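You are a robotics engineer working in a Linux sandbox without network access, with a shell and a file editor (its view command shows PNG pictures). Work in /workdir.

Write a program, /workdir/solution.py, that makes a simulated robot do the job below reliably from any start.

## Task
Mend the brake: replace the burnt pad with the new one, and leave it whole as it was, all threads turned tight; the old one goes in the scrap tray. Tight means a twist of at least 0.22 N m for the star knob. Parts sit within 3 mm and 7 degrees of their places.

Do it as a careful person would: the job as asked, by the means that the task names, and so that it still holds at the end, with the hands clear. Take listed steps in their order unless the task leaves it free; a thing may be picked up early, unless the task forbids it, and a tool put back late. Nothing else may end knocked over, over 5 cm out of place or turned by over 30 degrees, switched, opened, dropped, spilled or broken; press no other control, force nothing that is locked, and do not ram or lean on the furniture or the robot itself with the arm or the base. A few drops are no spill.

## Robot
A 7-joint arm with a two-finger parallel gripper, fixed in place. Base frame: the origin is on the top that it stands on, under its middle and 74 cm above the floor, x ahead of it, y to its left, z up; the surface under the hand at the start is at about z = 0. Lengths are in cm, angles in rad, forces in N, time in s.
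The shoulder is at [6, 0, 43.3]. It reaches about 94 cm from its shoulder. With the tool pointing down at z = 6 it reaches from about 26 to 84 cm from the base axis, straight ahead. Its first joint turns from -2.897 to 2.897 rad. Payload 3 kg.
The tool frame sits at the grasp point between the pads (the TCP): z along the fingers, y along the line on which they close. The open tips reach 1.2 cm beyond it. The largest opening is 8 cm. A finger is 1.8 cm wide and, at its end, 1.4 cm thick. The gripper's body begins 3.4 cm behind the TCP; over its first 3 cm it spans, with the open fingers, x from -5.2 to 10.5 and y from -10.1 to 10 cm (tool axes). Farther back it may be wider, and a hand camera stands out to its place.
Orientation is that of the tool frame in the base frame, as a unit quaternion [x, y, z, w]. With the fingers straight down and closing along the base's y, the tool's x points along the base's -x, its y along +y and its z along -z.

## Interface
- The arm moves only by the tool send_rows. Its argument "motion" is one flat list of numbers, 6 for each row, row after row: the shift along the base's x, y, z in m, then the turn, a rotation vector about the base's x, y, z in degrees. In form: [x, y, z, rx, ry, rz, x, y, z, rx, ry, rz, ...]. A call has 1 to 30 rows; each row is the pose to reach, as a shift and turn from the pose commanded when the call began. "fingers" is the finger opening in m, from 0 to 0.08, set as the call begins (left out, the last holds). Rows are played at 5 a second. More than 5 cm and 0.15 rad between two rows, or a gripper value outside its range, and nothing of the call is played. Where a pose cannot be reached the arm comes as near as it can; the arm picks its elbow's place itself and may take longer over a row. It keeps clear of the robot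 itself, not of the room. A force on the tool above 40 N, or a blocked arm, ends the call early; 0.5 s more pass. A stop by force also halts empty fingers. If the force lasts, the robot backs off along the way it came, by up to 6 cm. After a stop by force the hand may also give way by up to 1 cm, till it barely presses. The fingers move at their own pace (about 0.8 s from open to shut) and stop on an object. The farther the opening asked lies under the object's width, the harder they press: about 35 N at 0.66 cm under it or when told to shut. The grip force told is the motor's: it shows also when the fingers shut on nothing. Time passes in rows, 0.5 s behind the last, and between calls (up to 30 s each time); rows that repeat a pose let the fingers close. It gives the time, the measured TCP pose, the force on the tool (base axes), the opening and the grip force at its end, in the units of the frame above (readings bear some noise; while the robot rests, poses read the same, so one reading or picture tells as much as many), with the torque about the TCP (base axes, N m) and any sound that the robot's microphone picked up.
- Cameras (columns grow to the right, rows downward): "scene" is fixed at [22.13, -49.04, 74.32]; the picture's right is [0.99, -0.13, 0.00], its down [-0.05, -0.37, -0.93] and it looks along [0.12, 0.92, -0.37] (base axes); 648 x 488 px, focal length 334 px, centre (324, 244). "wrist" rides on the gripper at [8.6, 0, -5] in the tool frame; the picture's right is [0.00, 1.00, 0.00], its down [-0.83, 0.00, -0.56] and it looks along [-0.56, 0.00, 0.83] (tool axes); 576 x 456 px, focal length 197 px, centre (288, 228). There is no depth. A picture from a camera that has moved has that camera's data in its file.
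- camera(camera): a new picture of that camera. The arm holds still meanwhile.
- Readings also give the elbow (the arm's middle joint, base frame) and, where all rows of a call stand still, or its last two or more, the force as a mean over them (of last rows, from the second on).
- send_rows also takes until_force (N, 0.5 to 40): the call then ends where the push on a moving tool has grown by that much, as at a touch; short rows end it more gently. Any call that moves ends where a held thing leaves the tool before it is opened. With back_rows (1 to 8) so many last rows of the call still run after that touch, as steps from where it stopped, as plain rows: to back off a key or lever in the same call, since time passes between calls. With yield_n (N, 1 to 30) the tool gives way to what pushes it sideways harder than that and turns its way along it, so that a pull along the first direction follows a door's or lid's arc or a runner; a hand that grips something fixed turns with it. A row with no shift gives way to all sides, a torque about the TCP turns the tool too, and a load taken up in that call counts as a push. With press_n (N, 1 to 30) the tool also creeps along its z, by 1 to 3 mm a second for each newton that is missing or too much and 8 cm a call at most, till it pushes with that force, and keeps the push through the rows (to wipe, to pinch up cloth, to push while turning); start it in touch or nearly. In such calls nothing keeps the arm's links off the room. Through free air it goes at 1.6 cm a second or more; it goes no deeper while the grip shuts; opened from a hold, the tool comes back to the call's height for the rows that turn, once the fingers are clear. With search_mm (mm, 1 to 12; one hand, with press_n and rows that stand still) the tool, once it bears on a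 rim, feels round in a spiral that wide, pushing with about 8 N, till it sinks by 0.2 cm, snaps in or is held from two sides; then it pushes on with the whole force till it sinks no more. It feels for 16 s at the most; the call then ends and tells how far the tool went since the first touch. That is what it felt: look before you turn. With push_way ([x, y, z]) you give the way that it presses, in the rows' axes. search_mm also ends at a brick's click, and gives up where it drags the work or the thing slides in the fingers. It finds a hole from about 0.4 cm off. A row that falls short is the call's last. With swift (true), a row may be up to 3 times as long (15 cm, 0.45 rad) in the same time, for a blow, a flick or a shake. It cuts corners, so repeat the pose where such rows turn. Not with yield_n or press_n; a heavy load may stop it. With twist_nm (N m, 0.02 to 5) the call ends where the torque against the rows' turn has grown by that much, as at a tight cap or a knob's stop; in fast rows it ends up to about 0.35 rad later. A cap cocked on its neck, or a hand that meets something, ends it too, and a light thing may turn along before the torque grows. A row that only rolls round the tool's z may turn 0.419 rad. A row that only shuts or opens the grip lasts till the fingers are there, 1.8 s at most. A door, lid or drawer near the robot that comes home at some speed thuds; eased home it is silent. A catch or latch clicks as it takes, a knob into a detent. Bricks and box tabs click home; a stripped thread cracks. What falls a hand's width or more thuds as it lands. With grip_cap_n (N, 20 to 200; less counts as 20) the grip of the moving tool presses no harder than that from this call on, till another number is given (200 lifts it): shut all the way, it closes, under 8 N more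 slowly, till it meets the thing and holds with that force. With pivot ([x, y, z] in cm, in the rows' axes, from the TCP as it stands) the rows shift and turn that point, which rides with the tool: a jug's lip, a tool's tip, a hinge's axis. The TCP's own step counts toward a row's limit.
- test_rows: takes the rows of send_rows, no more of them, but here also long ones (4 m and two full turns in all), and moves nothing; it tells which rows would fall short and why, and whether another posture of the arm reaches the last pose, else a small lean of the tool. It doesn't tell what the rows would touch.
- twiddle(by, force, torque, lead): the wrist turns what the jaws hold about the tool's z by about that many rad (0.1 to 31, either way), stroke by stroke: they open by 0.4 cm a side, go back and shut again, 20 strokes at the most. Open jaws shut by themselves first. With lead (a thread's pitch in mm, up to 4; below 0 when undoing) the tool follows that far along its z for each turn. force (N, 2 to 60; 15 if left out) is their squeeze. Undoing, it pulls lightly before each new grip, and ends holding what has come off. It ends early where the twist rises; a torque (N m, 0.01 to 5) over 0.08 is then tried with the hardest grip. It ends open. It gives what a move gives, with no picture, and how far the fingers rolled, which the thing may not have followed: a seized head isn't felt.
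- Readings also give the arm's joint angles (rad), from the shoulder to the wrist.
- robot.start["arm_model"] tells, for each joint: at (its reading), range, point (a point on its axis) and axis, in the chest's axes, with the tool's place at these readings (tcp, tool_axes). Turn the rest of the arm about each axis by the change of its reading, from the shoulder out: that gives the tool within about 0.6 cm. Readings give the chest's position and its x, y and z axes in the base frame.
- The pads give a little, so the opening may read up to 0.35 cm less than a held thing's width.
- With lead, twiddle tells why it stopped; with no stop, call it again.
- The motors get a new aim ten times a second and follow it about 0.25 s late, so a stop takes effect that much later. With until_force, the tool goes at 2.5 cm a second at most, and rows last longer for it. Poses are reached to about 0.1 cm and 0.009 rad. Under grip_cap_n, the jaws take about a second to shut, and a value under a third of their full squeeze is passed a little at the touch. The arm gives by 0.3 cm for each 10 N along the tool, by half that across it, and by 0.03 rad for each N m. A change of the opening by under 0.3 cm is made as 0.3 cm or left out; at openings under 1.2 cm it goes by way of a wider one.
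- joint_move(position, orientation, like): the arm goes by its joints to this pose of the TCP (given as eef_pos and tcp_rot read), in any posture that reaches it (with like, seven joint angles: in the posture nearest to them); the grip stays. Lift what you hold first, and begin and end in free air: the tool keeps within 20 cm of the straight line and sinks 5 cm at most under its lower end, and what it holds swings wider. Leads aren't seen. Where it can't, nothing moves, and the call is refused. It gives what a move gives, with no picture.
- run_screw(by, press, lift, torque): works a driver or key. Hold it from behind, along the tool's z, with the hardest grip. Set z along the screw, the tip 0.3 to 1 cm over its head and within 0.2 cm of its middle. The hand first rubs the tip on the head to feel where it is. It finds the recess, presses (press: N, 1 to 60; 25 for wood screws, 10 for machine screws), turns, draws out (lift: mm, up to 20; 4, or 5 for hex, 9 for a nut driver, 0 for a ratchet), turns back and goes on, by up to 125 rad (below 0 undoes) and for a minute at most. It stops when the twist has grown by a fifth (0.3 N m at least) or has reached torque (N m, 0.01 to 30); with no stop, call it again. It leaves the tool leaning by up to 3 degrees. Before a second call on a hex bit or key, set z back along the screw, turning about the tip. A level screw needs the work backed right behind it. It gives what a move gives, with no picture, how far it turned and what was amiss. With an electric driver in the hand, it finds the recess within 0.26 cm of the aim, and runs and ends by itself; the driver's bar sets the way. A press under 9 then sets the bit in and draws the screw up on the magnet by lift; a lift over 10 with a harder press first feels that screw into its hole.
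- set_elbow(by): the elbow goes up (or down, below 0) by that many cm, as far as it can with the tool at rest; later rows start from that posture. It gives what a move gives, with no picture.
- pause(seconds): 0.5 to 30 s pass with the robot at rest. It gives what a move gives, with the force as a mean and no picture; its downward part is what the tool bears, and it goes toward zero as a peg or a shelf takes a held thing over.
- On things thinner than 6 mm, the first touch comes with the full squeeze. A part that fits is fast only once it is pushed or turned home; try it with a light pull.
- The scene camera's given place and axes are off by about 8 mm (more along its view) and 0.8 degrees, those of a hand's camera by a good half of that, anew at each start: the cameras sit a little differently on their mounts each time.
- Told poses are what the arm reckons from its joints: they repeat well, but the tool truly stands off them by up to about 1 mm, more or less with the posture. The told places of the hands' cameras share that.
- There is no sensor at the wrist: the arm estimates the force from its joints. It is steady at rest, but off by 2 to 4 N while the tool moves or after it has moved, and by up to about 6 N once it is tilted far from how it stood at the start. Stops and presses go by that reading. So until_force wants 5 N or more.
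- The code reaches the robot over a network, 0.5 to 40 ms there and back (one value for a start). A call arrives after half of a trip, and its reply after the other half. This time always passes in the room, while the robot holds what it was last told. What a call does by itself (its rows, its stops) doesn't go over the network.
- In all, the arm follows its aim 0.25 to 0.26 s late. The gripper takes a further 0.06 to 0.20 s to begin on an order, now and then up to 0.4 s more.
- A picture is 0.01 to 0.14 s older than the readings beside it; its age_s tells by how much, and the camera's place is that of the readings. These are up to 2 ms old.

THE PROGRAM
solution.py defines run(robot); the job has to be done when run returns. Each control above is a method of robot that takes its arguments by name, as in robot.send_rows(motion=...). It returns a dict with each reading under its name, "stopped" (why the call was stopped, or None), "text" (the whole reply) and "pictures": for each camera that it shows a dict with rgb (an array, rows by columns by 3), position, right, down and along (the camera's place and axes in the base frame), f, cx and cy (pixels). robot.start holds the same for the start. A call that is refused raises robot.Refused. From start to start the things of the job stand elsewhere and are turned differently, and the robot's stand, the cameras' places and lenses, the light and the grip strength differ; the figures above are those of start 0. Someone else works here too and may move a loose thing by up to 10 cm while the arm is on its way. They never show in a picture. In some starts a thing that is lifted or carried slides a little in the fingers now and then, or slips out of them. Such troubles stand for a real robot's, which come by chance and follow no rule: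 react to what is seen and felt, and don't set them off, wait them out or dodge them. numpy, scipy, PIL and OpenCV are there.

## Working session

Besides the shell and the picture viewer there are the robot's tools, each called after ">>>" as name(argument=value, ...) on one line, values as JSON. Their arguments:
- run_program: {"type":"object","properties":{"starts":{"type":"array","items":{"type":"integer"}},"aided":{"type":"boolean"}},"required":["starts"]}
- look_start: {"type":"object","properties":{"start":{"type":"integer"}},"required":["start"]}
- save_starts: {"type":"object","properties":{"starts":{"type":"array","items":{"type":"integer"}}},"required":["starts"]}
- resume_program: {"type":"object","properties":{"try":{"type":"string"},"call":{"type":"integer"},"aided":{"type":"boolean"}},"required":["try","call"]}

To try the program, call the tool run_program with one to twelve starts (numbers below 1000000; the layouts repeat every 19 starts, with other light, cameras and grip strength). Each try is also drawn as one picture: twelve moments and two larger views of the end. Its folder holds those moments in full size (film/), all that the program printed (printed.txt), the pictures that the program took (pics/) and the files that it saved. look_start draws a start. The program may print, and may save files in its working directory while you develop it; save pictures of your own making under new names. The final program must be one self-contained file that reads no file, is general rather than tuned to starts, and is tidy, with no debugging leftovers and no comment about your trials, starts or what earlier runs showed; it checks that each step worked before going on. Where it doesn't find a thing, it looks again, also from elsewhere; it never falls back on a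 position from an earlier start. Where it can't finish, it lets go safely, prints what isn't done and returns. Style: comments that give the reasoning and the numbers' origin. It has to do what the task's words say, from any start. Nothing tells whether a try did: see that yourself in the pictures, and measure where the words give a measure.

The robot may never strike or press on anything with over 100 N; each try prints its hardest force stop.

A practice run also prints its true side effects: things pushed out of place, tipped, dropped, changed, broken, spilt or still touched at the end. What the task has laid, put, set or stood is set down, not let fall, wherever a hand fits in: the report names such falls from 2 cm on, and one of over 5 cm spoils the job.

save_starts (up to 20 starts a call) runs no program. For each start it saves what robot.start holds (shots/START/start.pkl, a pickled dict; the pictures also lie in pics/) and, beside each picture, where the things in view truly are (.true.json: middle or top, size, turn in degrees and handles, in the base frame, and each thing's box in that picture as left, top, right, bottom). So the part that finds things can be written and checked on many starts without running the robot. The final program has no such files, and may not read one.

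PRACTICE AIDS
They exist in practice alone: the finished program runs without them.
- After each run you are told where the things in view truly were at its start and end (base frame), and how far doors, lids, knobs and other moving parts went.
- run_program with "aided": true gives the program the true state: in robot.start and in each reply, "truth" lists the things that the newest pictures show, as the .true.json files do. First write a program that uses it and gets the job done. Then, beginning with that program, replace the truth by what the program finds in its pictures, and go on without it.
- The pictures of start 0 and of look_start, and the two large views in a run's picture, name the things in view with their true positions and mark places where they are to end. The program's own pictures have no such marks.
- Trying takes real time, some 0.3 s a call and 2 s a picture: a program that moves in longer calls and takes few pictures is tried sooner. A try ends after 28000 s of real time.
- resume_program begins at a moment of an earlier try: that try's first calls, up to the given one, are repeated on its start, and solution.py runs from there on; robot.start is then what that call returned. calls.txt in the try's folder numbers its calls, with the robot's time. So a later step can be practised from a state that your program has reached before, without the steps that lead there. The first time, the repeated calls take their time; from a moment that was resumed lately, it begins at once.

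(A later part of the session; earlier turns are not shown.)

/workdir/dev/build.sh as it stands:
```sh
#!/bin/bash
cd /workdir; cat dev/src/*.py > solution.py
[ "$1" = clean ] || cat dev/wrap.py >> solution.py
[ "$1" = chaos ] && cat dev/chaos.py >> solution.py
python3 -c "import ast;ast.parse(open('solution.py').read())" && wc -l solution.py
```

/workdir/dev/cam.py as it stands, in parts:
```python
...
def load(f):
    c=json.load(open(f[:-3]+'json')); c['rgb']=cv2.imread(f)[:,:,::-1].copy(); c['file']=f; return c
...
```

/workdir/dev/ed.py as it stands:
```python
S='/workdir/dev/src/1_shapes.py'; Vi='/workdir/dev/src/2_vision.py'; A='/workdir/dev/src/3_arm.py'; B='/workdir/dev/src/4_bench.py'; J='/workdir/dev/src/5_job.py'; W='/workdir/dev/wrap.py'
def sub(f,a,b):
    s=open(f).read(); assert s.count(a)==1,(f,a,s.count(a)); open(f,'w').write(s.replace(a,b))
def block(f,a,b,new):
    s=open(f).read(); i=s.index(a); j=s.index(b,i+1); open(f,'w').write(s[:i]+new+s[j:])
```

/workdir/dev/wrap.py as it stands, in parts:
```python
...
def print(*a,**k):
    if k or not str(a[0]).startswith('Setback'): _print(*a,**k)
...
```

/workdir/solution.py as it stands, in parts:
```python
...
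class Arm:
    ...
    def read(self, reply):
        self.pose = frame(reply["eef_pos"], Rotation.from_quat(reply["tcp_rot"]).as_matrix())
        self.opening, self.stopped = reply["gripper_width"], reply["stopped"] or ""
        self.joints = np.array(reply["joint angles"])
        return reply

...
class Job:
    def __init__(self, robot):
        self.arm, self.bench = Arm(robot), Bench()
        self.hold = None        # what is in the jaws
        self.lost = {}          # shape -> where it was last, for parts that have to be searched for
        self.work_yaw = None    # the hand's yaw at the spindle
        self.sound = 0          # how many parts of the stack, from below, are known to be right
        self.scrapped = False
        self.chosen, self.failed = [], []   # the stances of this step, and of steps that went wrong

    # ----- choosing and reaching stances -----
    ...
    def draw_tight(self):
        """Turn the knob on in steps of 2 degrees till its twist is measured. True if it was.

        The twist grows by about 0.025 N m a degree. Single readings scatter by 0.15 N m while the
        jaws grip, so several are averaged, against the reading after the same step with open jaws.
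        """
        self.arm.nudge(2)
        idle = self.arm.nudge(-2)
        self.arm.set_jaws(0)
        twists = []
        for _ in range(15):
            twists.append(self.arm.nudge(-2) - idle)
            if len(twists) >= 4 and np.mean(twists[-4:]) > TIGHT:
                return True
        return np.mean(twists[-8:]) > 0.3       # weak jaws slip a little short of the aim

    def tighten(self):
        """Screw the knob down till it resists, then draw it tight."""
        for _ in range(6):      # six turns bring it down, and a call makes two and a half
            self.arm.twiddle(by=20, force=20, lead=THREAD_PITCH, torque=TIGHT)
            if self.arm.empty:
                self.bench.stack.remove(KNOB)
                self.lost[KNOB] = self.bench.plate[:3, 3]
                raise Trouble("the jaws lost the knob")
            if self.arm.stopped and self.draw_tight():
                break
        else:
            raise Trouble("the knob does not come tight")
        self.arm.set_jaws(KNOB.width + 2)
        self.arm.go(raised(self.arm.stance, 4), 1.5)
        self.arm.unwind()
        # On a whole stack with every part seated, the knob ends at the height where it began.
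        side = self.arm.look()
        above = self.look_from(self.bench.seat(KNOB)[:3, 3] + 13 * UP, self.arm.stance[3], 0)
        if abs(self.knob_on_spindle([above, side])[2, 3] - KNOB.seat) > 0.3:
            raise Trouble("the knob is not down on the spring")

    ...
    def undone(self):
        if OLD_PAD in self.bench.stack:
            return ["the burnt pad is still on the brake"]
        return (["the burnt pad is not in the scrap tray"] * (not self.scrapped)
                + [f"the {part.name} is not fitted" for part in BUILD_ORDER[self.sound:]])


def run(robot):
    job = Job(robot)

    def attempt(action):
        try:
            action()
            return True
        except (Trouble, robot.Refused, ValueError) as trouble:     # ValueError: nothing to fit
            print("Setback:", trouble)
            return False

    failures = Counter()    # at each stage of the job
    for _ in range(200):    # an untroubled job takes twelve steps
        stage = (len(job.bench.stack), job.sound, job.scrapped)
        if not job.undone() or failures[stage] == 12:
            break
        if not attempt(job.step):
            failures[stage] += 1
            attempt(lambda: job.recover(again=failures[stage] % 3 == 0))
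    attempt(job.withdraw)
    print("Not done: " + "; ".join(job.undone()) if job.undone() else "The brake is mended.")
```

View /workdir/dev/end.png

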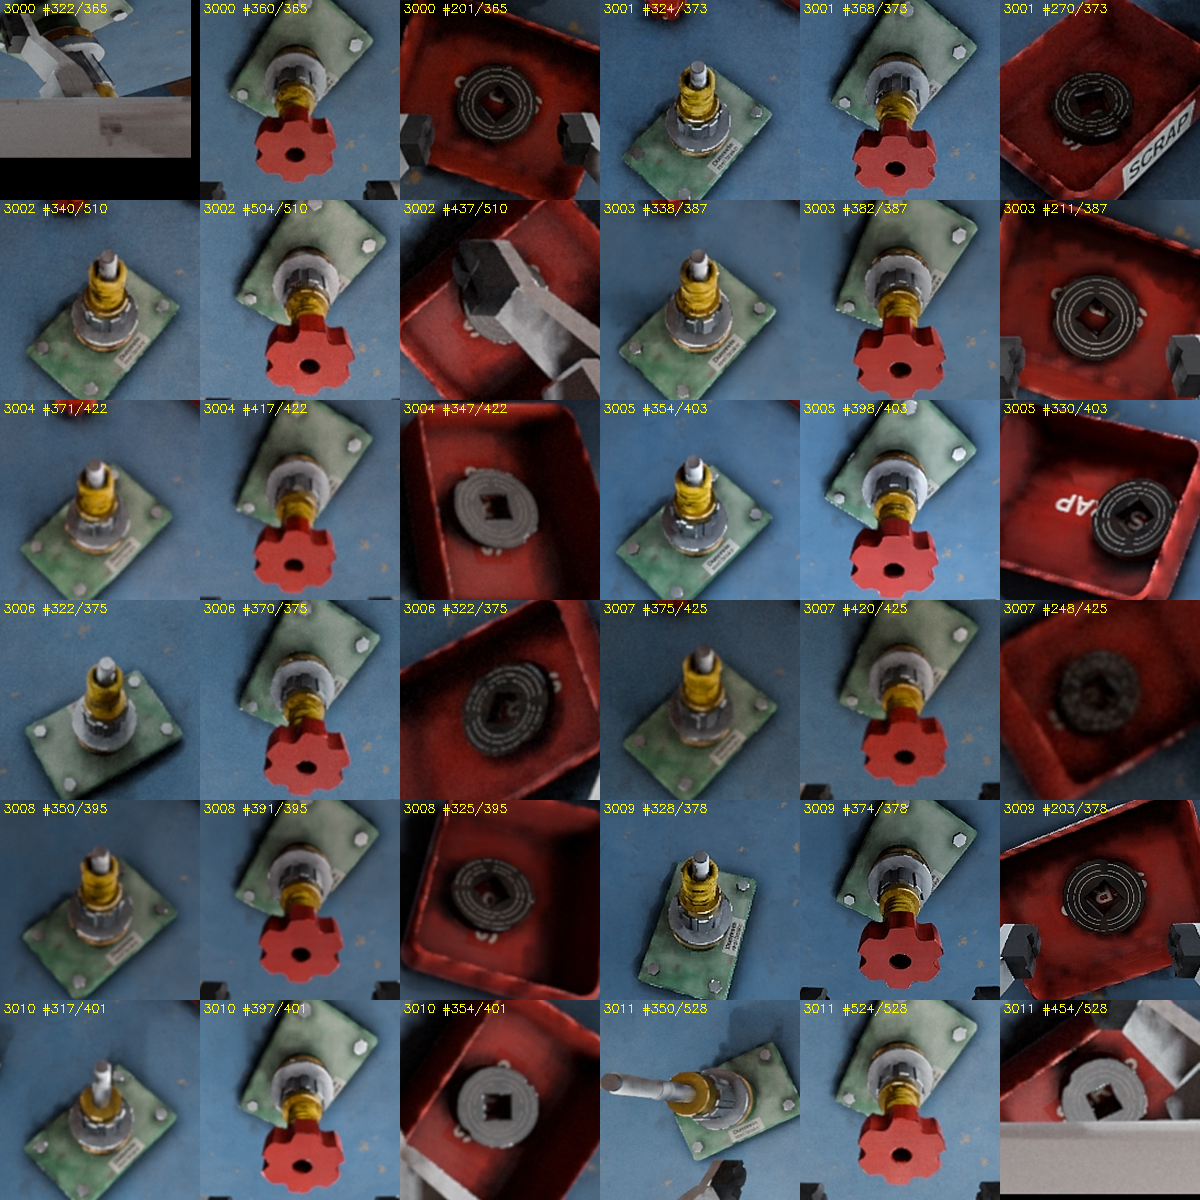

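```bash
cd /workdir && cat dev/src/1_shapes.py dev/src/3_arm.py
```

```text
"""Mend the reel brake: swap the burnt pad for the new one and build the stack up again.

From the top the spindle carries the star knob, the spring, the thrust ring, the hub and the
pad. The first four are taken off and stood on the bench, the burnt pad goes to the scrap tray,
the new pad goes on, and the four return in reverse order; the knob is screwed down to a torque.

Everything is found with the wrist camera, by fitting the outlines of known shapes. Every loose
thing is looked at just before it is taken, and again in the hand before it is put anywhere.

Lengths are in cm, angles in rad, forces in N. A pose is a 4 x 4 matrix in the base frame.
"""
from collections import Counter
from dataclasses import dataclass, replace

import cv2
import numpy as np
from scipy.optimize import least_squares
from scipy.spatial import cKDTree
from scipy.spatial.transform import Rotation

DEG = np.pi / 180
UP = np.array([0.0, 0.0, 1.0])


class Trouble(Exception):
    """A step did not work out; it may be tried again after a fresh look."""


# ---------------------------------------------------------------------------------------------
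# Geometry
# ---------------------------------------------------------------------------------------------

def turn(vector):
    return Rotation.from_rotvec(vector).as_matrix()


def frame(position, rotation):
    pose = np.eye(4)
    pose[:3, :3], pose[:3, 3] = rotation, position
    return pose


def upright(xy, z, yaw):
    return frame([xy[0], xy[1], z], turn(yaw * UP))


def apply(pose, points):
    return np.asarray(points) @ pose[:3, :3].T + pose[:3, 3]


def heading(yaw):
    return np.array([np.cos(yaw), np.sin(yaw), 0.0])


def wrap(angle, period=2 * np.pi):
    return (angle + period / 2) % period - period / 2


def yaw_of(pose):
    return np.arctan2(pose[1, 0], pose[0, 0])


def tilt_of(pose):
    return np.arccos(np.clip(pose[2, 2], -1, 1))


def gap(a, b):
    """Level distance between two points."""
    return float(np.hypot(a[0] - b[0], a[1] - b[1]))


# ---------------------------------------------------------------------------------------------
# The things. Their sizes were measured in close pictures and between the jaws.
# ---------------------------------------------------------------------------------------------

def circle(radius, count=48):
    angle = np.arange(count) * 2 * np.pi / count
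    return radius * np.c_[np.cos(angle), np.sin(angle)]


def rectangle(length, width, corner, count=30):
    """Outline of a rectangle whose corners are cut off by `corner`."""
    sides = []
    for k, (out, along) in enumerate([(length, width), (width, length)] * 2):
        side = np.c_[np.full(count, out / 2), np.linspace(-1, 1, count) * (along / 2 - corner)]
        sides.append(side @ turn(k * 90 * DEG * UP)[:2, :2].T)
    return np.vstack(sides)


def star():
    """The knob: six lobes of radius 2.4, two of them on its y axis, between V notches."""
    angle = np.arange(90) * 4 * DEG
    radius = np.minimum(2.4, 1.8 + 0.6 * abs(wrap(angle, 60 * DEG)) / (14 * DEG))
    return radius[:, None] * circle(1, 90)


@dataclass(eq=False)
class Shape:
    """A pile of flat slabs about the z axis, with the origin in the middle of the underside."""
    name: str
    colour: str
    slabs: list                 # (outline, lowest z, highest z)
    hole: np.ndarray = None     # outline of the hole that runs through all slabs
    period: float = 0.0         # the turn about z after which it looks the same; 0 if round
    rests: tuple = (0.0,)       # tilts of its axis at which it can lie on the bench
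    seat: float = 0.0           # height of its underside in the finished brake
    width: float = 0.0          # its width between the jaws
    grip: float = 0.0           # height of the lowest finger corner over its underside

    def __post_init__(self):
        self.points = np.vstack([np.c_[outline, np.full(len(outline), z)]
                                 for outline, low, high in self.slabs for z in (low, high)])
        self.height = self.points[:, 2].max()
        self.radius = np.hypot(*self.points[:, :2].T).max()
        self.extent = self.points[:, :2].max(0)     # half its length and width
        self.middle = self.height / 2 * UP


SQUARE_HOLE = rectangle(1.9, 1.9, 0.1, 8)
KNOB = Shape("star knob", "red", [(circle(1.1, 24), 0, 1.0), (star(), 1.0, 2.5)], circle(0.55, 16),
             60 * DEG, (0, 40 * DEG, 90 * DEG, 180 * DEG), seat=11.4, width=4.8, grip=0.8)
SPRING = Shape("spring", "coil", [(circle(1.0), 0, 3.2), (circle(1.16), 0.2, 3.0)],
               rests=(0, 90 * DEG), seat=8.2, width=2.4, grip=0.6)
RING = Shape("thrust ring", "yellow", [(circle(1.6), 0, 0.9)], circle(0.66, 24),
             rests=(0, 90 * DEG), seat=7.3, width=3.2, grip=0.12)
HUB = Shape("hub", "grey", [(circle(2.9), 0, 0.8), (circle(1.87), 0.8, 3.4)], circle(0.68, 24),
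            rests=(0, 111 * DEG, 180 * DEG), seat=3.9, width=3.8, grip=1.1)
NEW_PAD = Shape("new pad", "tan", [(circle(2.9), 0, 0.9)], SQUARE_HOLE, 90 * DEG,
                rests=(0, 90 * DEG), seat=3.0, width=5.8, grip=0.12)
OLD_PAD = replace(NEW_PAD, name="burnt pad", colour="black", slabs=[(circle(2.85), 0, 0.8)],
                  hole=None, period=0.0)    # its hole is as dark as the rest
PLATE = Shape("brake", "green", [(rectangle(14, 9, 0.4), 0, 1.0)], period=180 * DEG)
TRAY = Shape("scrap tray", "red", [(rectangle(14, 11, 1.2), 0, 3.0)], period=180 * DEG)

TRAY_FLOOR, TRAY_WALL = 0.3, 0.6
BOSS_RADIUS, SPINDLE_RADIUS, SPINDLE_TOP = 2.45, 0.6, 12.7
SPINDLE = Shape("spindle", "grey", [(circle(BOSS_RADIUS), PLATE.height, OLD_PAD.seat),
                                    (circle(SPINDLE_RADIUS), OLD_PAD.seat, SPINDLE_TOP)])


# ---------------------------------------------------------------------------------------------
# Moving. A stance is (x, y, z, yaw, pitch): the jaws always close along a level line. With a
# pitch the hand leans toward heading(yaw), which brings its camera over the grasp point.
# ---------------------------------------------------------------------------------------------

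SHOULDER = np.array([6.0, 0.0])
MID_TWIST = 45 * DEG    # the yaw, from the arm's bearing, that centres the last joint
WRIST_RADIUS = 6.0


def hand_poses(stances):
    flat = np.reshape(stances, (-1, 5))
    poses = np.tile(np.eye(4), (len(flat), 1, 1))
    poses[:, :3, :3] = Rotation.from_euler("ZY", flat[:, 3:]).as_matrix() * [-1, 1, -1]
    poses[:, :3, 3] = flat[:, :3]
    return poses.reshape(np.shape(stances)[:-1] + (4, 4))


def raised(stance, by):
    return stance + np.array([0, 0, by, 0, 0])


def at_height(stance, z):
    return raised(stance, z - stance[2])


def bearing(point):
    return np.arctan2(point[..., 1] - SHOULDER[1], point[..., 0] - SHOULDER[0])


def twist(stance):
    return MID_TWIST + wrap(stance[..., 3] - bearing(stance) - MID_TWIST)


def between(start, end, step=3.0, eased=True, bulge=0.0):
    """Rows from one stance to another: round the shoulder, and never past the last joint's stop.

    `bulge` is how far the middle of the way swings outward.
    """
    a, b = (np.array([bearing(s), gap(s, SHOULDER), s[2], twist(s), s[4]]) for s in (start, end))
    change = b - a
    length = np.linalg.norm([change[0] * max(a[1], b[1]), abs(change[1]) + 3 * abs(bulge), change[2]])
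    rows = max(length / step, np.hypot(change[0] + change[3], change[4]) / 0.12)
    share = np.linspace(0, 1, int(rows * (1.5 if eased else 1)) + 2)[1:]
    share = share ** 2 * (3 - 2 * share) if eased else share
    angle, radius, z, spin, pitch = (a + np.outer(share, change)).T
    radius += bulge * np.sin(np.pi * share)
    return np.c_[SHOULDER + radius[:, None] * np.c_[np.cos(angle), np.sin(angle)], z, angle + spin, pitch]


def way(start, goal, z, bulge, ramps):
    """Rows up to the height z, across, and down to the goal: straight up and down, or by ramps."""
    if not ramps:
        rise, fall = at_height(start, z), at_height(goal, z)
        return np.vstack([between(start, rise), between(rise, fall, bulge=bulge), between(fall, goal)])
    path = between(start, goal, 2.5, bulge=bulge)
    slopes = [end[2] + np.hypot(*(path - end)[:, :2].T) for end in (start, goal)]
    path[:, 2] = np.maximum(path[:, 2], np.minimum(z, np.minimum(*slopes)))
    return path


class Arm:
    """The robot's readings, its moves and its kinematics."""

    GRIP_FORCE = 35     # ten times the weight of the hub, the heaviest part
    HIGH = 44           # a swing by the joints sinks 5 cm at most, so the hand clears the leaflet
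    TOUCH = 6           # just above what the force estimate drifts by in motion

    def __init__(self, robot):
        self.robot = robot
        self.read(robot.start)
        picture = robot.start["pictures"]["wrist"]
        self.cast = colour_cast(picture["rgb"])     # the hand starts over the bench
        self.mount = np.linalg.inv(self.pose) @ camera_pose(picture)
        self.mount_error = np.zeros(6)
        model = robot.start["arm_model"]
        chest = frame(robot.start["chest position"], np.transpose(robot.start["chest axes"]))
        self.rest, self.limits = np.array(model["at"]), np.array(model["range"])
        self.pivots, self.axes = apply(chest, model["point"]), np.array(model["axis"]) @ chest[:3, :3].T
        self.tool = chest @ frame(model["tcp"], np.transpose(model["tool_axes"]))
        self.limits[3, 0] = 0.47    # the elbow's angle with the arm at full stretch

    def read(self, reply):
        self.pose = frame(reply["eef_pos"], Rotation.from_quat(reply["tcp_rot"]).as_matrix())
        self.opening, self.stopped = reply["gripper_width"], reply["stopped"] or ""
        self.joints = np.array(reply["joint angles"])
        return reply

    @property
    def stance(self):
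        yaw = np.arctan2(-self.pose[0, 1], self.pose[1, 1])
        return np.r_[self.pose[:3, 3], yaw, np.arctan2(-self.pose[:3, 2] @ heading(yaw), -self.pose[2, 2])]

    @property
    def empty(self):
        """The jaws are shut farther than any part allows; the bare spindle is 1.2 cm thick."""
        return self.opening < 1.6

    @property
    def tangled(self):
        """The upper arm or the forearm has rolled over; from there, few rows can be followed."""
        return abs(self.joints[2]) > 1.6 or abs(self.joints[4]) > 2.2

    def look(self):
        picture = self.robot.camera(camera="wrist")["pictures"]["wrist"]
        self.pose = camera_pose(picture) @ np.linalg.inv(self.mount)
        return View(picture, self.pose, self.opening, self.mount_error, self.cast)

    def _rows(self, path):
        """Rows count from the pose as measured, so tracking errors do not add up."""
        poses = hand_poses(path)
        turns = Rotation.from_matrix(poses[:, :3, :3] @ self.pose[:3, :3].T).as_rotvec() / DEG
        return np.c_[(poses[:, :3, 3] - self.pose[:3, 3]) / 100, turns].ravel().tolist()

    def can_follow(self, path):
        few = path[np.unique(np.linspace(0, len(path) - 1, 30).round().astype(int))]
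        return "would fall short" not in self.robot.test_rows(motion=self._rows(few))

    def follow(self, path, **options):
        """Play the rows. True if they ran through, False if the touch asked for ended them."""
        path = np.vstack([path, path[-1]])
        for rows in np.array_split(path, len(path) // 24 + 1):    # each under half a turn
            if "leant on" in self.read(self.robot.send_rows(motion=self._rows(rows), **options))["text"]:
                raise Trouble("the arm touched something")
            if "as much as was asked" in self.stopped:
                return False
            if self.stopped:
                raise Trouble(self.stopped)
            miss = np.linalg.inv(self.pose) @ hand_poses(rows[-1])
            if np.linalg.norm(miss[:3, 3]) > 1.0 or tilt_of(miss) > 6 * DEG:
                raise Trouble("the arm fell short of its goal")
        return True

    def go(self, stance, step=3.0):
        self.follow(between(self.stance, stance, step))

    def try_rows(self, stance):
        path = between(self.stance, stance)
        return self.can_follow(path) and self.follow(path)

    def _swing(self, pose, joints):
        """Go by the joints to this pose, in the posture nearest to those. True if that was done."""
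        orientation = Rotation.from_matrix(pose[:3, :3]).as_quat()
        try:
            self.read(self.robot.joint_move(position=pose[:3, 3].tolist(), orientation=orientation.tolist(),
                                            like=[float(angle) for angle in joints]))
        except self.robot.Refused:
            return False
        return not self.stopped

    def face(self, angle):
        """From high up, swing to look outward on this bearing, with the elbow up and the wrist unwound.

        Rows cannot always get back to that posture. True if the hand got there, one way or the other.
        """
        stance = np.r_[np.r_[SHOULDER, self.HIGH] + 40 * heading(angle), angle, 0]
        return self._swing(hand_poses(stance), [angle, -0.45, 0, 2.5, 0, 1.1, 0]) or self.try_rows(stance)

    def unhook(self):
        """A forearm that lies behind the mast cannot come back: stretch, and go on round till it is free."""
        for onward in np.array([0, 30, 30, 30, 30, 30]) * DEG:
            start = self.stance
            goal = np.r_[SHOULDER, self.HIGH] + 52 * heading(bearing(start) + onward)
            path = np.linspace(start, np.r_[goal, start[3] + onward, 0], 11)
            if not (self.can_follow(path) and self.follow(path)) or self.face(60 * DEG):
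                break

    def untangle(self):
        """Get out of a posture that bars rows: lift by shoulder and elbow alone, then swing the rest back."""
        angle = bearing(self.stance)
        goal = np.r_[SHOULDER, self.HIGH] + np.clip(gap(self.stance, SHOULDER), 40, 60) * heading(angle)

        def bent(change):
            return self.joints + [0, change[0], 0, change[1], 0, 0, 0]

        def tool(change):
            return self._chain(bent(change)[None])[0][0]

        change = least_squares(lambda change: tool(change)[:3, 3] - goal, [-0.5, 0.0]).x
        if self._swing(tool(change), bent(change)):
            self.face(angle)

    def feel(self, stance, step, force=TOUCH):
        """Move till something is touched; True if the stance was reached untouched.

        The stop takes a quarter second, so `step`, the length of a row, sets how hard it lands.
        """
        return self.follow(between(self.stance, stance, step, eased=False), until_force=force)

    def feel_round(self):
        """Press down lightly and spiral, till the held part drops over what it has caught on."""
        self.read(self.robot.send_rows(motion=[0.0] * 12, press_n=8, search_mm=3, push_way=[0, 0, -1]))
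        if self.empty:
            raise Trouble("the part left the jaws")

    def set_jaws(self, opening):
        self.read(self.robot.send_rows(motion=[0.0] * 6 * (3 if opening else 6),
                                       fingers=min(opening, 8.0) / 100, grip_cap_n=self.GRIP_FORCE))

    def roll(self, angle, **options):
        """Turn the hand about the vertical, on the spot."""
        yaws = np.linspace(0, angle, int(abs(angle) / 0.12) + 2)
        self.follow(self.stance + np.outer(yaws, [0, 0, 0, 1, 0]), **options)

    def nudge(self, degrees):
        """Turn a little about the vertical, and return the torque about it."""
        rows = [0, 0, 0, 0, 0, degrees / 2, 0, 0, 0, 0, 0, degrees]
        return self.read(self.robot.send_rows(motion=rows))["wrist_torque"][2]

    def twiddle(self, **settings):
        return self.read(self.robot.twiddle(**settings))["fingers rolled"]

    def lift_elbow(self):
        """The third joint is near zero with the elbow on top; the arm does not return there by itself."""
        if abs(self.joints[2]) > 0.25:
            self.read(self.robot.set_elbow(by=20))

    def unwind(self):
        """Twiddling leaves the last joint near a stop and the elbow swung out: bring both back."""
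        wound = wrap(twist(self.stance) + self.joints[6]) - self.joints[6] - MID_TWIST
        self.roll(-wound)
        self.lift_elbow()

    def _chain(self, joints):
        """For many postures at once: the tool's poses, and each joint's pivot and axis."""
        turns = turn((self.axes * (joints - self.rest)[..., None]).reshape(-1, 3)).reshape(-1, 7, 3, 3)
        links = np.tile(np.eye(4), (len(joints), 7, 1, 1))
        links[..., :3, :3] = turns
        links[..., :3, 3] = self.pivots - np.einsum("njab,jb->nja", turns, self.pivots)
        for k in range(1, 7):
            links[:, k] = links[:, k - 1] @ links[:, k]
        pivots = np.einsum("njab,jb->nja", links[..., :3, :3], self.pivots) + links[..., :3, 3]
        return links[:, 6] @ self.tool, pivots, np.einsum("njab,jb->nja", links[..., :3, :3], self.axes)

    def postures(self, stances):
        """For the elbow-up posture at each stance: the joints' least distance from a stop, and the
        middles of balls of radius WRIST_RADIUS that cover the forearm's lower half and the wrist.
        """
        goals, low, high = hand_poses(stances), *self.limits.T
        joints = np.tile([0, 0.4, 0, 2.0, 0, 0.8, 0], (len(stances), 1))
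        joints[:, 0], joints[:, 6] = bearing(stances), -twist(stances)
        for k in range(36):
            tools, pivots, axes = self._chain(joints)
            # 30 cm of shift weigh as much as a radian of turn.
            turns = Rotation.from_matrix(goals[:, :3, :3] @ tools[:, :3, :3].swapaxes(1, 2))
            error = np.c_[(goals - tools)[:, :3, 3] / 30, turns.as_rotvec()][..., None]
            slopes = np.dstack([np.cross(axes, tools[:, None, :3, 3] - pivots) / 30, axes])
            inverse = slopes @ np.linalg.inv(slopes.swapaxes(1, 2) @ slopes + 1e-3 * np.eye(6))
            wish = -0.3 * ((2 * joints - low - high) / (high - low)) ** 5 - 0.1 * joints * np.eye(7)[2]
            wish = wish[..., None] * (k < 30)
            change = (wish + inverse @ (error - slopes.swapaxes(1, 2) @ wish))[..., 0]
            change /= np.maximum(1, abs(change).max(1, keepdims=True) / 0.4)
            joints = np.clip(joints + change, low, high)
        margin = np.minimum(joints - low, high - joints).min(1)
        # The forearm carries the wrist on a cheek, which stands 13 cm out along the sixth axis.
        wrist, forearm = pivots[:, 5], pivots[:, 3] - pivots[:, 5]
        balls = [wrist + share * forearm + out * axes[:, 5]
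                 for share, cheek in ((0, 8), (0.2, 7), (0.4, 5)) for out in (0, cheek)]
        return (np.where(np.linalg.norm(error, axis=(1, 2)) < 0.003, margin, -1.0),
                np.stack(balls + [goals[:, :3] @ [0, 0, -21, 1]], 1))
```

```bash
cd /workdir && tail -32 runs/072_start3010/calls.txt | cut -c1-220
```

```text
338 759.5 s test_rows
339 764.6 s send_rows
340 769.7 s send_rows
341 769.7 s camera
342 772.3 s send_rows
343 774.0 s send_rows
344 775.6 s send_rows
345 777.7 s send_rows
346 781.6 s send_rows
347 783.3 s send_rows
348 785.2 s send_rows
349 786.1 s send_rows
350 853.1 s twiddle
351 919.5 s twiddle
352 958.7 s twiddle
353 959.6 s send_rows
354 960.6 s send_rows
355 963.1 s send_rows
356 964.0 s send_rows
357 964.9 s send_rows
358 965.8 s send_rows
359 966.7 s send_rows
360 968.2 s send_rows
361 969.7 s send_rows
362 970.8 s send_rows
363 971.9 s set_elbow
364 971.9 s camera
365 972.1 s test_rows
366 972.1 s test_rows
367 974.4 s send_rows
368 974.4 s camera
369 975.9 s send_rows
```

```bash
cd /workdir && cp solution.py dev/solution_072.py.bak && python3 - <<'E'
exec(open('dev/ed.py').read())
sub(J,'''        """Turn the knob on in steps of 2 degrees till its twist is measured. True if it was.
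''','''        """Turn the knob on in steps of 2 degrees till it is tight; returns the twist that it took.
''')
sub(J,'''                return True
        return np.mean(twists[-8:]) > 0.3       # weak jaws slip a little short of the aim
''','''                return np.mean(twists[-4:])
        return np.mean(twists[-8:])
''')
sub(J,'''            if self.arm.stopped and self.draw_tight():
                break
''','''            self.knob_twist = self.draw_tight() if self.arm.stopped else 0.0
            if self.knob_twist > 0.3:       # weak jaws slip a little short of the aim
                break
''')
sub(J,'''        self.scrapped = False
''','''        self.scrapped = False
        self.knob_twist = 0.0   # N m, as measured while tightening
''')
sub(J,'''    print("Not done: " + "; ".join(job.undone()) if job.undone() else "The brake is mended.")''',
'''    if job.undone():
        print("Not done:", "; ".join(job.undone()))
    else:
        print(f"The brake is mended; the star knob took a twist of {job.knob_twist:.2f} N m.")''')
E
awk 'length>110' dev/src/*.py; dev/build.sh clean; diff dev/solution_072.py.bak solution.py
```

```text
1843 solution.py
1016a1017
>         self.knob_twist = 0.0   # N m, as measured while tightening
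1664c1665
<         """Turn the knob on in steps of 2 degrees till its twist is measured. True if it was.
---
>         """Turn the knob on in steps of 2 degrees till it is tight; returns the twist that it took.
1676,1677c1677,1678
<                 return True
<         return np.mean(twists[-8:]) > 0.3       # weak jaws slip a little short of the aim
---
>                 return np.mean(twists[-4:])
>         return np.mean(twists[-8:])
1687c1688,1689
<             if self.arm.stopped and self.draw_tight():
---
>             self.knob_twist = self.draw_tight() if self.arm.stopped else 0.0
>             if self.knob_twist > 0.3:       # weak jaws slip a little short of the aim
1838c1840,1843
<     print("Not done: " + "; ".join(job.undone()) if job.undone() else "The brake is mended.")
---
>     if job.undone():
>         print("Not done:", "; ".join(job.undone()))
>     else:
>         print(f"The brake is mended; the star knob took a twist of {job.knob_twist:.2f} N m.")
```

>>> run_program(starts=[3012,3013,3014,3015,3016,3017,3018,3019,3020,3021,3022,3023])

```text
start 3012: the program ran to its end; ended at 927 s after 353 calls; force stops 0; side effects: none; picture: runs/073_start3012/film.png
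truly, at the start (base frame, cm): brake hub middle [20.5, 50.0, 5.6], turned -90.0 degrees; yellow spring middle [20.5, 50.0, 9.8], turned -90.0 degrees; star knob middle [20.5, 50.0, 12.6], turned -90.0 degrees; burnt pad middle [20.5, 50.0, 3.4], turned -90.0 degrees; scrap tray top [25.0, 23.0, 0.3], turned 90.0 degrees; scrap tray middle [25.0, 23.0, 1.5], turned -90.0 degrees
truly, at the end (base frame, cm): brake hub middle [20.4, 50.0, 5.6], turned -91.0 degrees; yellow spring middle [20.5, 50.0, 9.8], turned -89.0 degrees; star knob middle [20.5, 50.0, 12.6], turned -96.0 degrees; burnt pad middle [25.0, 23.0, 0.9], turned -5.0 degrees; scrap tray top [25.0, 23.0, 0.3], turned 90.0 degrees; leaflet middle [51.4, 65.9, 13.3], turned -81.0 degrees; scrap tray middle [25.0, 23.0, 1.5], turned -90.0 degrees
The brake is mended; the star knob took a twist of 0.52 N m.

start 3013: the program ran to its end; ended at 999 s after 378 calls; force stops 0; side effects: none; picture: runs/073_start3013/film.png
truly, at the start (base frame, cm): new pad middle [66.9, -4.5, 0.5], turned -175.0 degrees; brake hub middle [45.0, -10.5, 5.6], turned -180.0 degrees; brass thrust ring middle [45.0, -10.5, 7.7], turned -180.0 degrees; yellow spring middle [45.0, -10.5, 9.8], turned -180.0 degrees; star knob middle [45.0, -10.5, 12.6], turned -180.0 degrees; burnt pad middle [45.0, -10.5, 3.4], turned -180.0 degrees; scrap tray top [18.0, -15.0, 0.3], turned 0.0 degrees; leaflet middle [63.2, -33.8, 13.3], turned 168.0 degrees
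truly, at the end (base frame, cm): new pad middle [45.0, -10.5, 3.4], turned 179.0 degrees; brake hub middle [44.9, -10.5, 5.6], turned -166.0 degrees; brass thrust ring middle [45.0, -10.5, 7.7], turned 180.0 degrees; yellow spring middle [44.9, -10.5, 9.8], turned 180.0 degrees; star knob middle [45.0, -10.5, 12.6], turned 146.0 degrees; burnt pad middle [18.8, -15.6, 0.9], turned 25.0 degrees; scrap tray top [18.1, -15.0, 0.3], turned 0.0 degrees; leaflet middle [63.2, -33.8, 13.3], turned 168.0 degrees; scrap tray middle [18.1, -15.0, 1.5], turned -180.0 degrees
Setback: stopped in row 19: the held thing left the tool; the commanded pose is now the measured one
The brake is mended; the star knob took a twist of 0.73 N m.

start 3014: the program ran to its end; ended at 943 s after 379 calls; force stops 0; side effects: none; picture: runs/073_start3014/film.png
truly, at the start (base frame, cm): new pad middle [29.9, 48.6, 0.5], turned 122.0 degrees; brake hub middle [10.5, 50.0, 5.6], turned -90.0 degrees; brass thrust ring middle [10.5, 50.0, 7.7], turned -90.0 degrees; yellow spring middle [10.5, 50.0, 9.8], turned -90.0 degrees; star knob middle [10.5, 50.0, 12.6], turned -90.0 degrees; burnt pad middle [10.5, 50.0, 3.4], turned -90.0 degrees; scrap tray top [15.0, 23.0, 0.3], turned 90.0 degrees; scrap tray middle [15.0, 23.0, 1.5], turned -90.0 degrees
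truly, at the end (base frame, cm): brake hub middle [10.4, 50.0, 5.6], turned -90.0 degrees; yellow spring middle [10.4, 50.0, 9.8], turned -91.0 degrees; star knob middle [10.5, 50.0, 12.6], turned -143.0 degrees; burnt pad middle [14.8, 26.1, 0.9], turned -118.0 degrees; scrap tray top [14.9, 23.0, 0.3], turned 90.0 degrees; scrap tray middle [14.9, 23.0, 1.5], turned -90.0 degrees
Setback: stopped in row 4: the held thing left the tool; the commanded pose is now the measured one
Setback: the thrust ring is not where it was
The brake is mended; the star knob took a twist of 0.47 N m.

start 3015: the program ran to its end; ended at 992 s after 385 calls; force stops 0; side effects: none; picture: runs/073_start3015/film.png
truly, at the start (base frame, cm): new pad middle [54.1, -9.8, 0.5], turned -31.0 degrees; brake hub middle [55.0, -20.5, 5.6], turned -180.0 degrees; brass thrust ring middle [55.0, -20.5, 7.7], turned -180.0 degrees; yellow spring middle [55.0, -20.5, 9.8], turned -180.0 degrees; star knob middle [55.0, -20.5, 12.6], turned -180.0 degrees; burnt pad middle [55.0, -20.5, 3.4], turned -180.0 degrees; scrap tray top [28.0, -25.0, 0.3], turned 0.0 degrees; scrap tray middle [28.0, -25.0, 1.5], turned 180.0 degrees
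truly, at the end (base frame, cm): new pad middle [55.0, -20.5, 3.4], turned 0.0 degrees; brake hub middle [55.0, -20.5, 5.6], turned 178.0 degrees; brass thrust ring middle [55.1, -20.5, 7.7], turned 165.0 degrees; yellow spring middle [55.1, -20.5, 9.8], turned -178.0 degrees; star knob middle [55.0, -20.5, 12.6], turned -128.0 degrees; burnt pad middle [28.0, -24.7, 0.9], turned 43.0 degrees; scrap tray top [28.0, -25.0, 0.3], turned 0.0 degrees; leaflet middle [80.7, -50.5, 13.3], turned 163.0 degrees; scrap tray middle [28.0, -25.0, 1.5], turned -180.0 degrees
Setback: stopped in row 15: the held thing left the tool; the commanded pose is now the measured one
The brake is mended; the star knob took a twist of 0.69 N m.

start 3016: the program ran to its end; ended at 916 s after 346 calls; force stops 0; side effects: none; picture: runs/073_start3016/film.png
truly, at the start (base frame, cm): new pad middle [30.4, 18.6, 0.5], turned -138.0 degrees; brake hub middle [55.0, 15.5, 5.6], turned 0.0 degrees; brass thrust ring middle [55.0, 15.5, 7.7], turned 0.0 degrees; yellow spring middle [55.0, 15.5, 9.8], turned 0.0 degrees; star knob middle [55.0, 15.5, 12.6], turned 0.0 degrees; burnt pad middle [55.0, 15.5, 3.4], turned 0.0 degrees; scrap tray top [82.0, 20.0, 0.3], turned 180.0 degrees
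truly, at the end (base frame, cm): brake hub middle [55.0, 15.4, 5.6], turned 0.0 degrees; brass thrust ring middle [55.0, 15.4, 7.7], turned 0.0 degrees; yellow spring middle [55.1, 15.4, 9.8], turned -16.0 degrees; star knob middle [55.0, 15.5, 12.6], turned 156.0 degrees; burnt pad middle [82.0, 19.9, 0.9], turned 53.0 degrees; scrap tray top [82.0, 20.0, 0.3], turned 180.0 degrees; scrap tray middle [82.0, 20.0, 1.5], turned 0.0 degrees; leaflet middle [40.4, 50.2, 13.3], turned 18.0 degrees
Setback: the burnt pad is not where it was
The brake is mended; the star knob took a twist of 0.40 N m.

start 3017: the program ran to its end; ended at 920 s after 343 calls; force stops 0; side effects: none; picture: runs/073_start3017/film.png
truly, at the start (base frame, cm): new pad middle [23.5, 52.3, 0.5], turned -3.0 degrees; brake hub middle [10.5, 55.0, 5.6], turned -90.0 degrees; star knob middle [10.5, 55.0, 12.6], turned -90.0 degrees; scrap tray top [15.0, 28.0, 0.3], turned 90.0 degrees
truly, at the end (base frame, cm): brake hub middle [10.4, 55.0, 5.6], turned -89.0 degrees; star knob middle [10.5, 55.0, 12.6], turned -160.0 degrees; burnt pad middle [15.0, 28.5, 0.9], turned -16.0 degrees; scrap tray top [15.0, 28.0, 0.3], turned 90.0 degrees; scrap tray middle [15.0, 28.0, 1.5], turned -90.0 degrees; leaflet middle [40.0, 83.3, 13.3], turned -79.0 degrees
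The brake is mended; the star knob took a twist of 0.79 N m.

start 3018: the program ran to its end; ended at 973 s after 344 calls; force stops 0; side effects: none; picture: runs/073_start3018/film.png
truly, at the start (base frame, cm): new pad middle [19.2, 68.4, 0.5], turned -7.0 degrees; brake hub middle [15.5, 55.0, 5.6], turned -90.0 degrees; brass thrust ring middle [15.5, 55.0, 7.7], turned -90.0 degrees; yellow spring middle [15.5, 55.0, 9.8], turned -90.0 degrees; star knob middle [15.5, 55.0, 12.6], turned -90.0 degrees; scrap tray top [20.0, 28.0, 0.3], turned 90.0 degrees; scrap tray middle [20.0, 28.0, 1.5], turned -90.0 degrees
truly, at the end (base frame, cm): brake hub middle [15.5, 55.0, 5.6], turned -91.0 degrees; yellow spring middle [15.4, 55.0, 9.8], turned -88.0 degrees; star knob middle [15.5, 55.0, 12.6], turned -160.0 degrees; burnt pad middle [20.7, 28.1, 0.9], turned 121.0 degrees; scrap tray top [20.0, 28.0, 0.3], turned 90.0 degrees; scrap tray middle [20.0, 28.0, 1.5], turned -90.0 degrees
The brake is mended; the star knob took a twist of 0.48 N m.

start 3019: the program ran to its end; ended at 1170 s after 570 calls; force stops 0; side effects: none; picture: runs/073_start3019/film.png
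truly, at the start (base frame, cm): new pad middle [68.9, 33.1, 0.5], turned -164.0 degrees; brake hub middle [39.2, 24.4, 5.6], turned -135.0 degrees; brass thrust ring middle [39.2, 24.4, 7.7], turned -135.0 degrees; yellow spring middle [39.2, 24.4, 9.8], turned -135.0 degrees; star knob middle [39.2, 24.4, 12.6], turned -135.0 degrees; burnt pad middle [39.2, 24.4, 3.4], turned -135.0 degrees; scrap tray top [23.3, 2.1, 0.3], turned 45.0 degrees; scrap tray middle [23.3, 2.1, 1.5], turned -135.0 degrees
truly, at the end (base frame, cm): new pad middle [39.2, 24.4, 3.4], turned -45.0 degrees; brake hub middle [39.2, 24.4, 5.6], turned -129.0 degrees; brass thrust ring middle [39.3, 24.4, 7.7], turned -136.0 degrees; yellow spring middle [39.3, 24.4, 9.8], turned 0.0 degrees; star knob middle [39.2, 24.4, 12.6], turned -127.0 degrees; burnt pad middle [23.9, 1.6, 0.9], turned 88.0 degrees; scrap tray top [23.3, 2.1, 0.3], turned 45.0 degrees; scrap tray middle [23.3, 2.1, 1.5], turned -135.0 degrees
Setback: stopped in row 13: the held thing left the tool; the commanded pose is now the measured one
Setback: stopped in row 5: the held thing left the tool; the commanded pose is now the measured one
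Setback: stopped in row 12: the held thing left the tool; the commanded pose is now the measured one
Setback: stopped in row 5: the held thing left the tool; the commanded pose is now the measured one
Setback: stopped in row 7: the held thing left the tool; the commanded pose is now the measured one
The brake is mended; the star knob took a twist of 0.51 N m.

start 3020: the program ran to its end; ended at 946 s after 368 calls; force stops 0; side effects: none; picture: runs/073_start3020/film.png
truly, at the start (base frame, cm): new pad middle [27.2, 73.1, 0.5], turned -112.0 degrees; brake hub middle [15.5, 55.0, 5.6], turned -90.0 degrees; brass thrust ring middle [15.5, 55.0, 7.7], turned -90.0 degrees; yellow spring middle [15.5, 55.0, 9.8], turned -90.0 degrees; star knob middle [15.5, 55.0, 12.6], turned -90.0 degrees; burnt pad middle [15.5, 55.0, 3.4], turned -90.0 degrees; scrap tray top [20.0, 28.0, 0.3], turned 90.0 degrees; scrap tray middle [20.0, 28.0, 1.5], turned -90.0 degrees
truly, at the end (base frame, cm): brake hub middle [15.5, 55.0, 5.6], turned -91.0 degrees; star knob middle [15.5, 55.0, 12.6], turned -147.0 degrees; burnt pad middle [20.5, 28.1, 0.9], turned 119.0 degrees; scrap tray top [20.0, 28.0, 0.3], turned 90.0 degrees; scrap tray middle [20.0, 28.0, 1.5], turned -90.0 degrees; leaflet middle [48.9, 78.9, 13.3], turned -84.0 degrees
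Setback: the thrust ring is not where it was
The brake is mended; the star knob took a twist of 0.65 N m.

start 3021: the program ran to its end; ended at 925 s after 343 calls; force stops 0; side effects: none; picture: runs/073_start3021/film.png
truly, at the start (base frame, cm): new pad middle [28.4, 62.7, 0.5], turned 165.0 degrees; brake hub middle [15.5, 55.0, 5.6], turned -90.0 degrees; brass thrust ring middle [15.5, 55.0, 7.7], turned -90.0 degrees; yellow spring middle [15.5, 55.0, 9.8], turned -90.0 degrees; star knob middle [15.5, 55.0, 12.6], turned -90.0 degrees; burnt pad middle [15.5, 55.0, 3.4], turned -90.0 degrees; scrap tray top [20.0, 28.0, 0.3], turned 90.0 degrees; scrap tray middle [20.0, 28.0, 1.5], turned -90.0 degrees
truly, at the end (base frame, cm): new pad middle [15.5, 55.0, 3.4], turned 2.0 degrees; brake hub middle [15.5, 55.0, 5.6], turned -90.0 degrees; brass thrust ring middle [15.5, 55.0, 7.7], turned -90.0 degrees; yellow spring middle [15.6, 55.0, 9.8], turned -90.0 degrees; star knob middle [15.5, 55.0, 12.6], turned -138.0 degrees; burnt pad middle [20.7, 28.1, 0.9], turned 120.0 degrees; scrap tray top [20.0, 28.0, 0.3], turned 90.0 degrees; scrap tray middle [20.0, 28.0, 1.5], turned -90.0 degrees
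The brake is mended; the star knob took a twist of 0.42 N m.

start 3022: the program ran to its end; ended at 1236 s after 813 calls; force stops 0; side effects: none; picture: runs/073_start3022/film.png
truly, at the start (base frame, cm): new pad middle [33.8, 62.3, 0.5], turned 151.0 degrees; brake hub middle [20.5, 45.0, 5.6], turned -90.0 degrees; brass thrust ring middle [20.5, 45.0, 7.7], turned -90.0 degrees; yellow spring middle [20.5, 45.0, 9.8], turned -90.0 degrees; star knob middle [20.5, 45.0, 12.6], turned -90.0 degrees; burnt pad middle [20.5, 45.0, 3.4], turned -90.0 degrees; scrap tray top [25.0, 18.0, 0.3], turned 90.0 degrees; scrap tray middle [25.0, 18.0, 1.5], turned -90.0 degrees
truly, at the end (base frame, cm): new pad middle [33.8, 62.3, 0.5], turned 151.0 degrees; brake hub middle [20.5, 45.0, 5.6], turned -90.0 degrees; brass thrust ring middle [20.5, 45.0, 7.8], turned -90.0 degrees; yellow spring middle [20.5, 45.0, 9.8], turned -90.0 degrees; star knob middle [58.3, 57.7, 2.8], turned 22.0 degrees; burnt pad middle [20.5, 45.0, 3.5], turned -90.0 degrees; scrap tray top [25.0, 18.0, 0.3], turned 90.0 degrees
Setback: stopped in row 8: the held thing left the tool; the commanded pose is now the measured one
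Setback: the star knob was not found
Setback: the star knob was not found
Setback: the star knob was not found
Setback: the star knob was not found
Setback: the star knob was not found
Setback: the star knob was not found
Setback: the star knob was not found
Setback: the star knob was not found
Setback: the star knob was not found
Setback: the star knob was not found
Setback: the star knob was not found
Setback: the star knob was not found
Not done: the burnt pad is still on the brake

start 3023: the program ran to its end; ended at 923 s after 348 calls; force stops 0; side effects: none; picture: runs/073_start3023/film.png
truly, at the start (base frame, cm): new pad middle [18.9, 65.8, 0.5], turned -72.0 degrees; brake hub middle [20.5, 50.0, 5.6], turned -90.0 degrees; brass thrust ring middle [20.5, 50.0, 7.7], turned -90.0 degrees; yellow spring middle [20.5, 50.0, 9.8], turned -90.0 degrees; star knob middle [20.5, 50.0, 12.6], turned -90.0 degrees; burnt pad middle [20.5, 50.0, 3.4], turned -90.0 degrees; scrap tray top [25.0, 23.0, 0.3], turned 90.0 degrees
truly, at the end (base frame, cm): new pad middle [20.5, 50.1, 3.4], turned -90.0 degrees; brake hub middle [20.5, 50.0, 5.6], turned -91.0 degrees; yellow spring middle [20.4, 50.0, 9.8], turned -90.0 degrees; star knob middle [20.5, 50.0, 12.6], turned -149.0 degrees; burnt pad middle [25.0, 23.0, 0.9], turned -123.0 degrees; scrap tray top [25.0, 23.0, 0.3], turned 90.0 degrees; scrap tray middle [25.0, 23.0, 1.5], turned -90.0 degrees
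The brake is mended; the star knob took a twist of 0.41 N m.
```

View /workdir/runs/073_start3022/film.png

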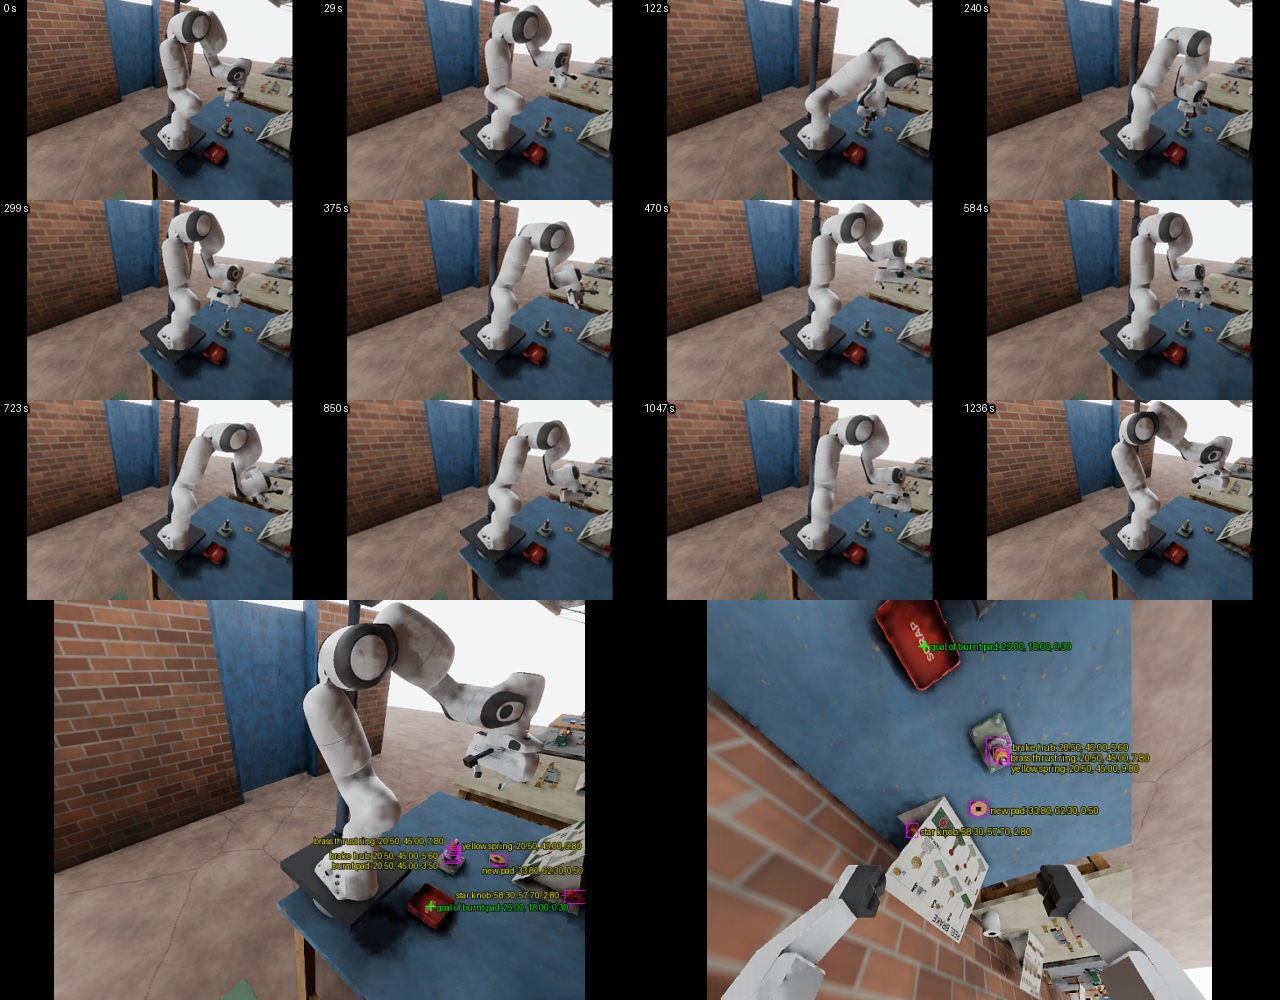

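```bash
cd /workdir && python3 - <<'E'
import glob,json,numpy as np
fs=sorted(glob.glob('runs/073_start3022/pics/*_wrist.json'))
p=np.array([58.3,57.7,2.8])
for f in fs[:30]:
    j=json.load(open(f)); d=p-np.array(j['position']); z=d@np.array(j['along'])
    u=j['cx']+j['f']*(d@np.array(j['right']))/z; v=j['cy']+j['f']*(d@np.array(j['down']))/z
    print(f[-14:-11],j['position'],np.round(j['along'],2),'knob px %.0f %.0f z%.0f'%(u,v,z))
E
```

```text
000 [11.95, 35.87, 37.81] [ 0.56  0.   -0.83] knob px 366 295 z55
005 [17.82, 29.12, 48.93] [ 0.21  0.52 -0.83] knob px 202 254 z62
011 [20.57, 44.62, 49.03] [ 0.07 -0.01 -1.  ] knob px 384 343 z49
017 [18.11, 37.05, 36.92] [ 0.18  0.53 -0.83] knob px 153 260 z46
023 [20.87, 44.6, 48.98] [-0.08  0.03 -1.  ] knob px 178 69 z43
030 [25.06, 51.43, 36.92] [-0.31 -0.47 -0.83] knob px 609 -279 z15
036 [20.66, 44.74, 41.99] [ 0.12 -0.14 -0.98] knob px 111 191 z41
042 [20.59, 44.95, 24.35] [-0.25  0.5  -0.83] knob px -236 -1 z15
047 [24.44, 37.36, 22.45] [-0.26  0.5  -0.83] knob px -150 130 z18
062 [24.61, 37.36, 22.28] [-0.26  0.5  -0.83] knob px -152 131 z18
077 [30.95, 38.08, 39.96] [-0.01  0.01 -1.  ] knob px 111 207 z37
085 [67.41, 18.14, 32.05] [-0. -0. -1.] knob px 83 409 z29
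089 [64.1, 11.96, 32.08] [-0.  0. -1.] knob px 36 408 z29
095 [19.31, 45.75, 40.07] [-0.  0. -1.] knob px 127 83 z37
101 [42.7, 30.51, 40.0] [-0.01  0.01 -1.  ] knob px 153 322 z37
106 [24.66, 28.4, 39.95] [-0.    0.01 -1.  ] knob px 59 283 z37
111 [38.59, 49.84, 39.98] [-0.  0. -1.] knob px 196 164 z37
118 [11.12, 12.8, 27.08] [-0.  0. -1.] knob px 38 696 z24
122 [13.36, 19.37, 27.01] [-0.  0. -1.] knob px 37 641 z24
127 [7.58, 53.5, 39.99] [-0.01 -0.   -1.  ] knob px 188 -26 z37
134 [54.41, 22.94, 40.01] [-0.  0. -1.] knob px 234 405 z37
138 [24.55, 28.52, 39.99] [ 0.  0. -1.] knob px 61 284 z37
147 [55.82, 40.47, 32.04] [-0.01 -0.   -1.  ] knob px 189 164 z29
151 [58.7, 34.07, 32.06] [-0.01 -0.   -1.  ] knob px 142 163 z29
156 [41.13, 53.61, 39.97] [-0.  0. -1.] knob px 263 137 z37
166 [30.86, 38.14, 40.04] [-0.  0. -1.] knob px 125 299 z37
170 [19.14, 45.88, 39.95] [-0.  0. -1.] knob px 77 182 z37
175 [42.77, 30.49, 39.96] [-0.01  0.01 -1.  ] knob px 218 376 z37
179 [24.45, 28.5, 40.03] [ 0.01  0.   -1.  ] knob px 120 390 z37
184 [38.58, 49.96, 40.02] [-0. -0. -1.] knob px 240 126 z37
```

```bash
cd /workdir && python3 - <<'E'
import cv2,numpy as np
L=[]
for n,(u,v) in (('156',(263,137)),('147',(189,164)),('151',(142,163)),('111',(196,164))):
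    im=cv2.imread(f'runs/073_start3022/pics/{n}_wrist.png')
    L.append(cv2.resize(im[v-50:v+50,u-50:u+50],(300,300),interpolation=cv2.INTER_CUBIC))
top=np.hstack([cv2.resize(cv2.imread(f'runs/073_start3022/pics/{n}_wrist.png'),(600,475)) for n in ('156','147')])
cv2.imwrite('dev/v.png',np.vstack([top,np.hstack(L)]))
E
sed -n 55,75p runs/073_start3022/calls.txt
```

```text
55 244.1 s send_rows
56 246.1 s pause
57 248.0 s send_rows
58 248.1 s test_rows
59 249.0 s send_rows
60 250.1 s send_rows
61 251.0 s set_elbow
62 251.1 s test_rows
63 251.1 s test_rows
64 255.0 s send_rows
65 255.1 s camera
66 256.9 s set_elbow
67 257.8 s set_elbow
68 258.7 s set_elbow
69 258.8 s test_rows
70 258.8 s test_rows
71 262.4 s send_rows
72 265.9 s send_rows
73 265.9 s camera
74 266.1 s test_rows
75 266.1 s test_rows
```

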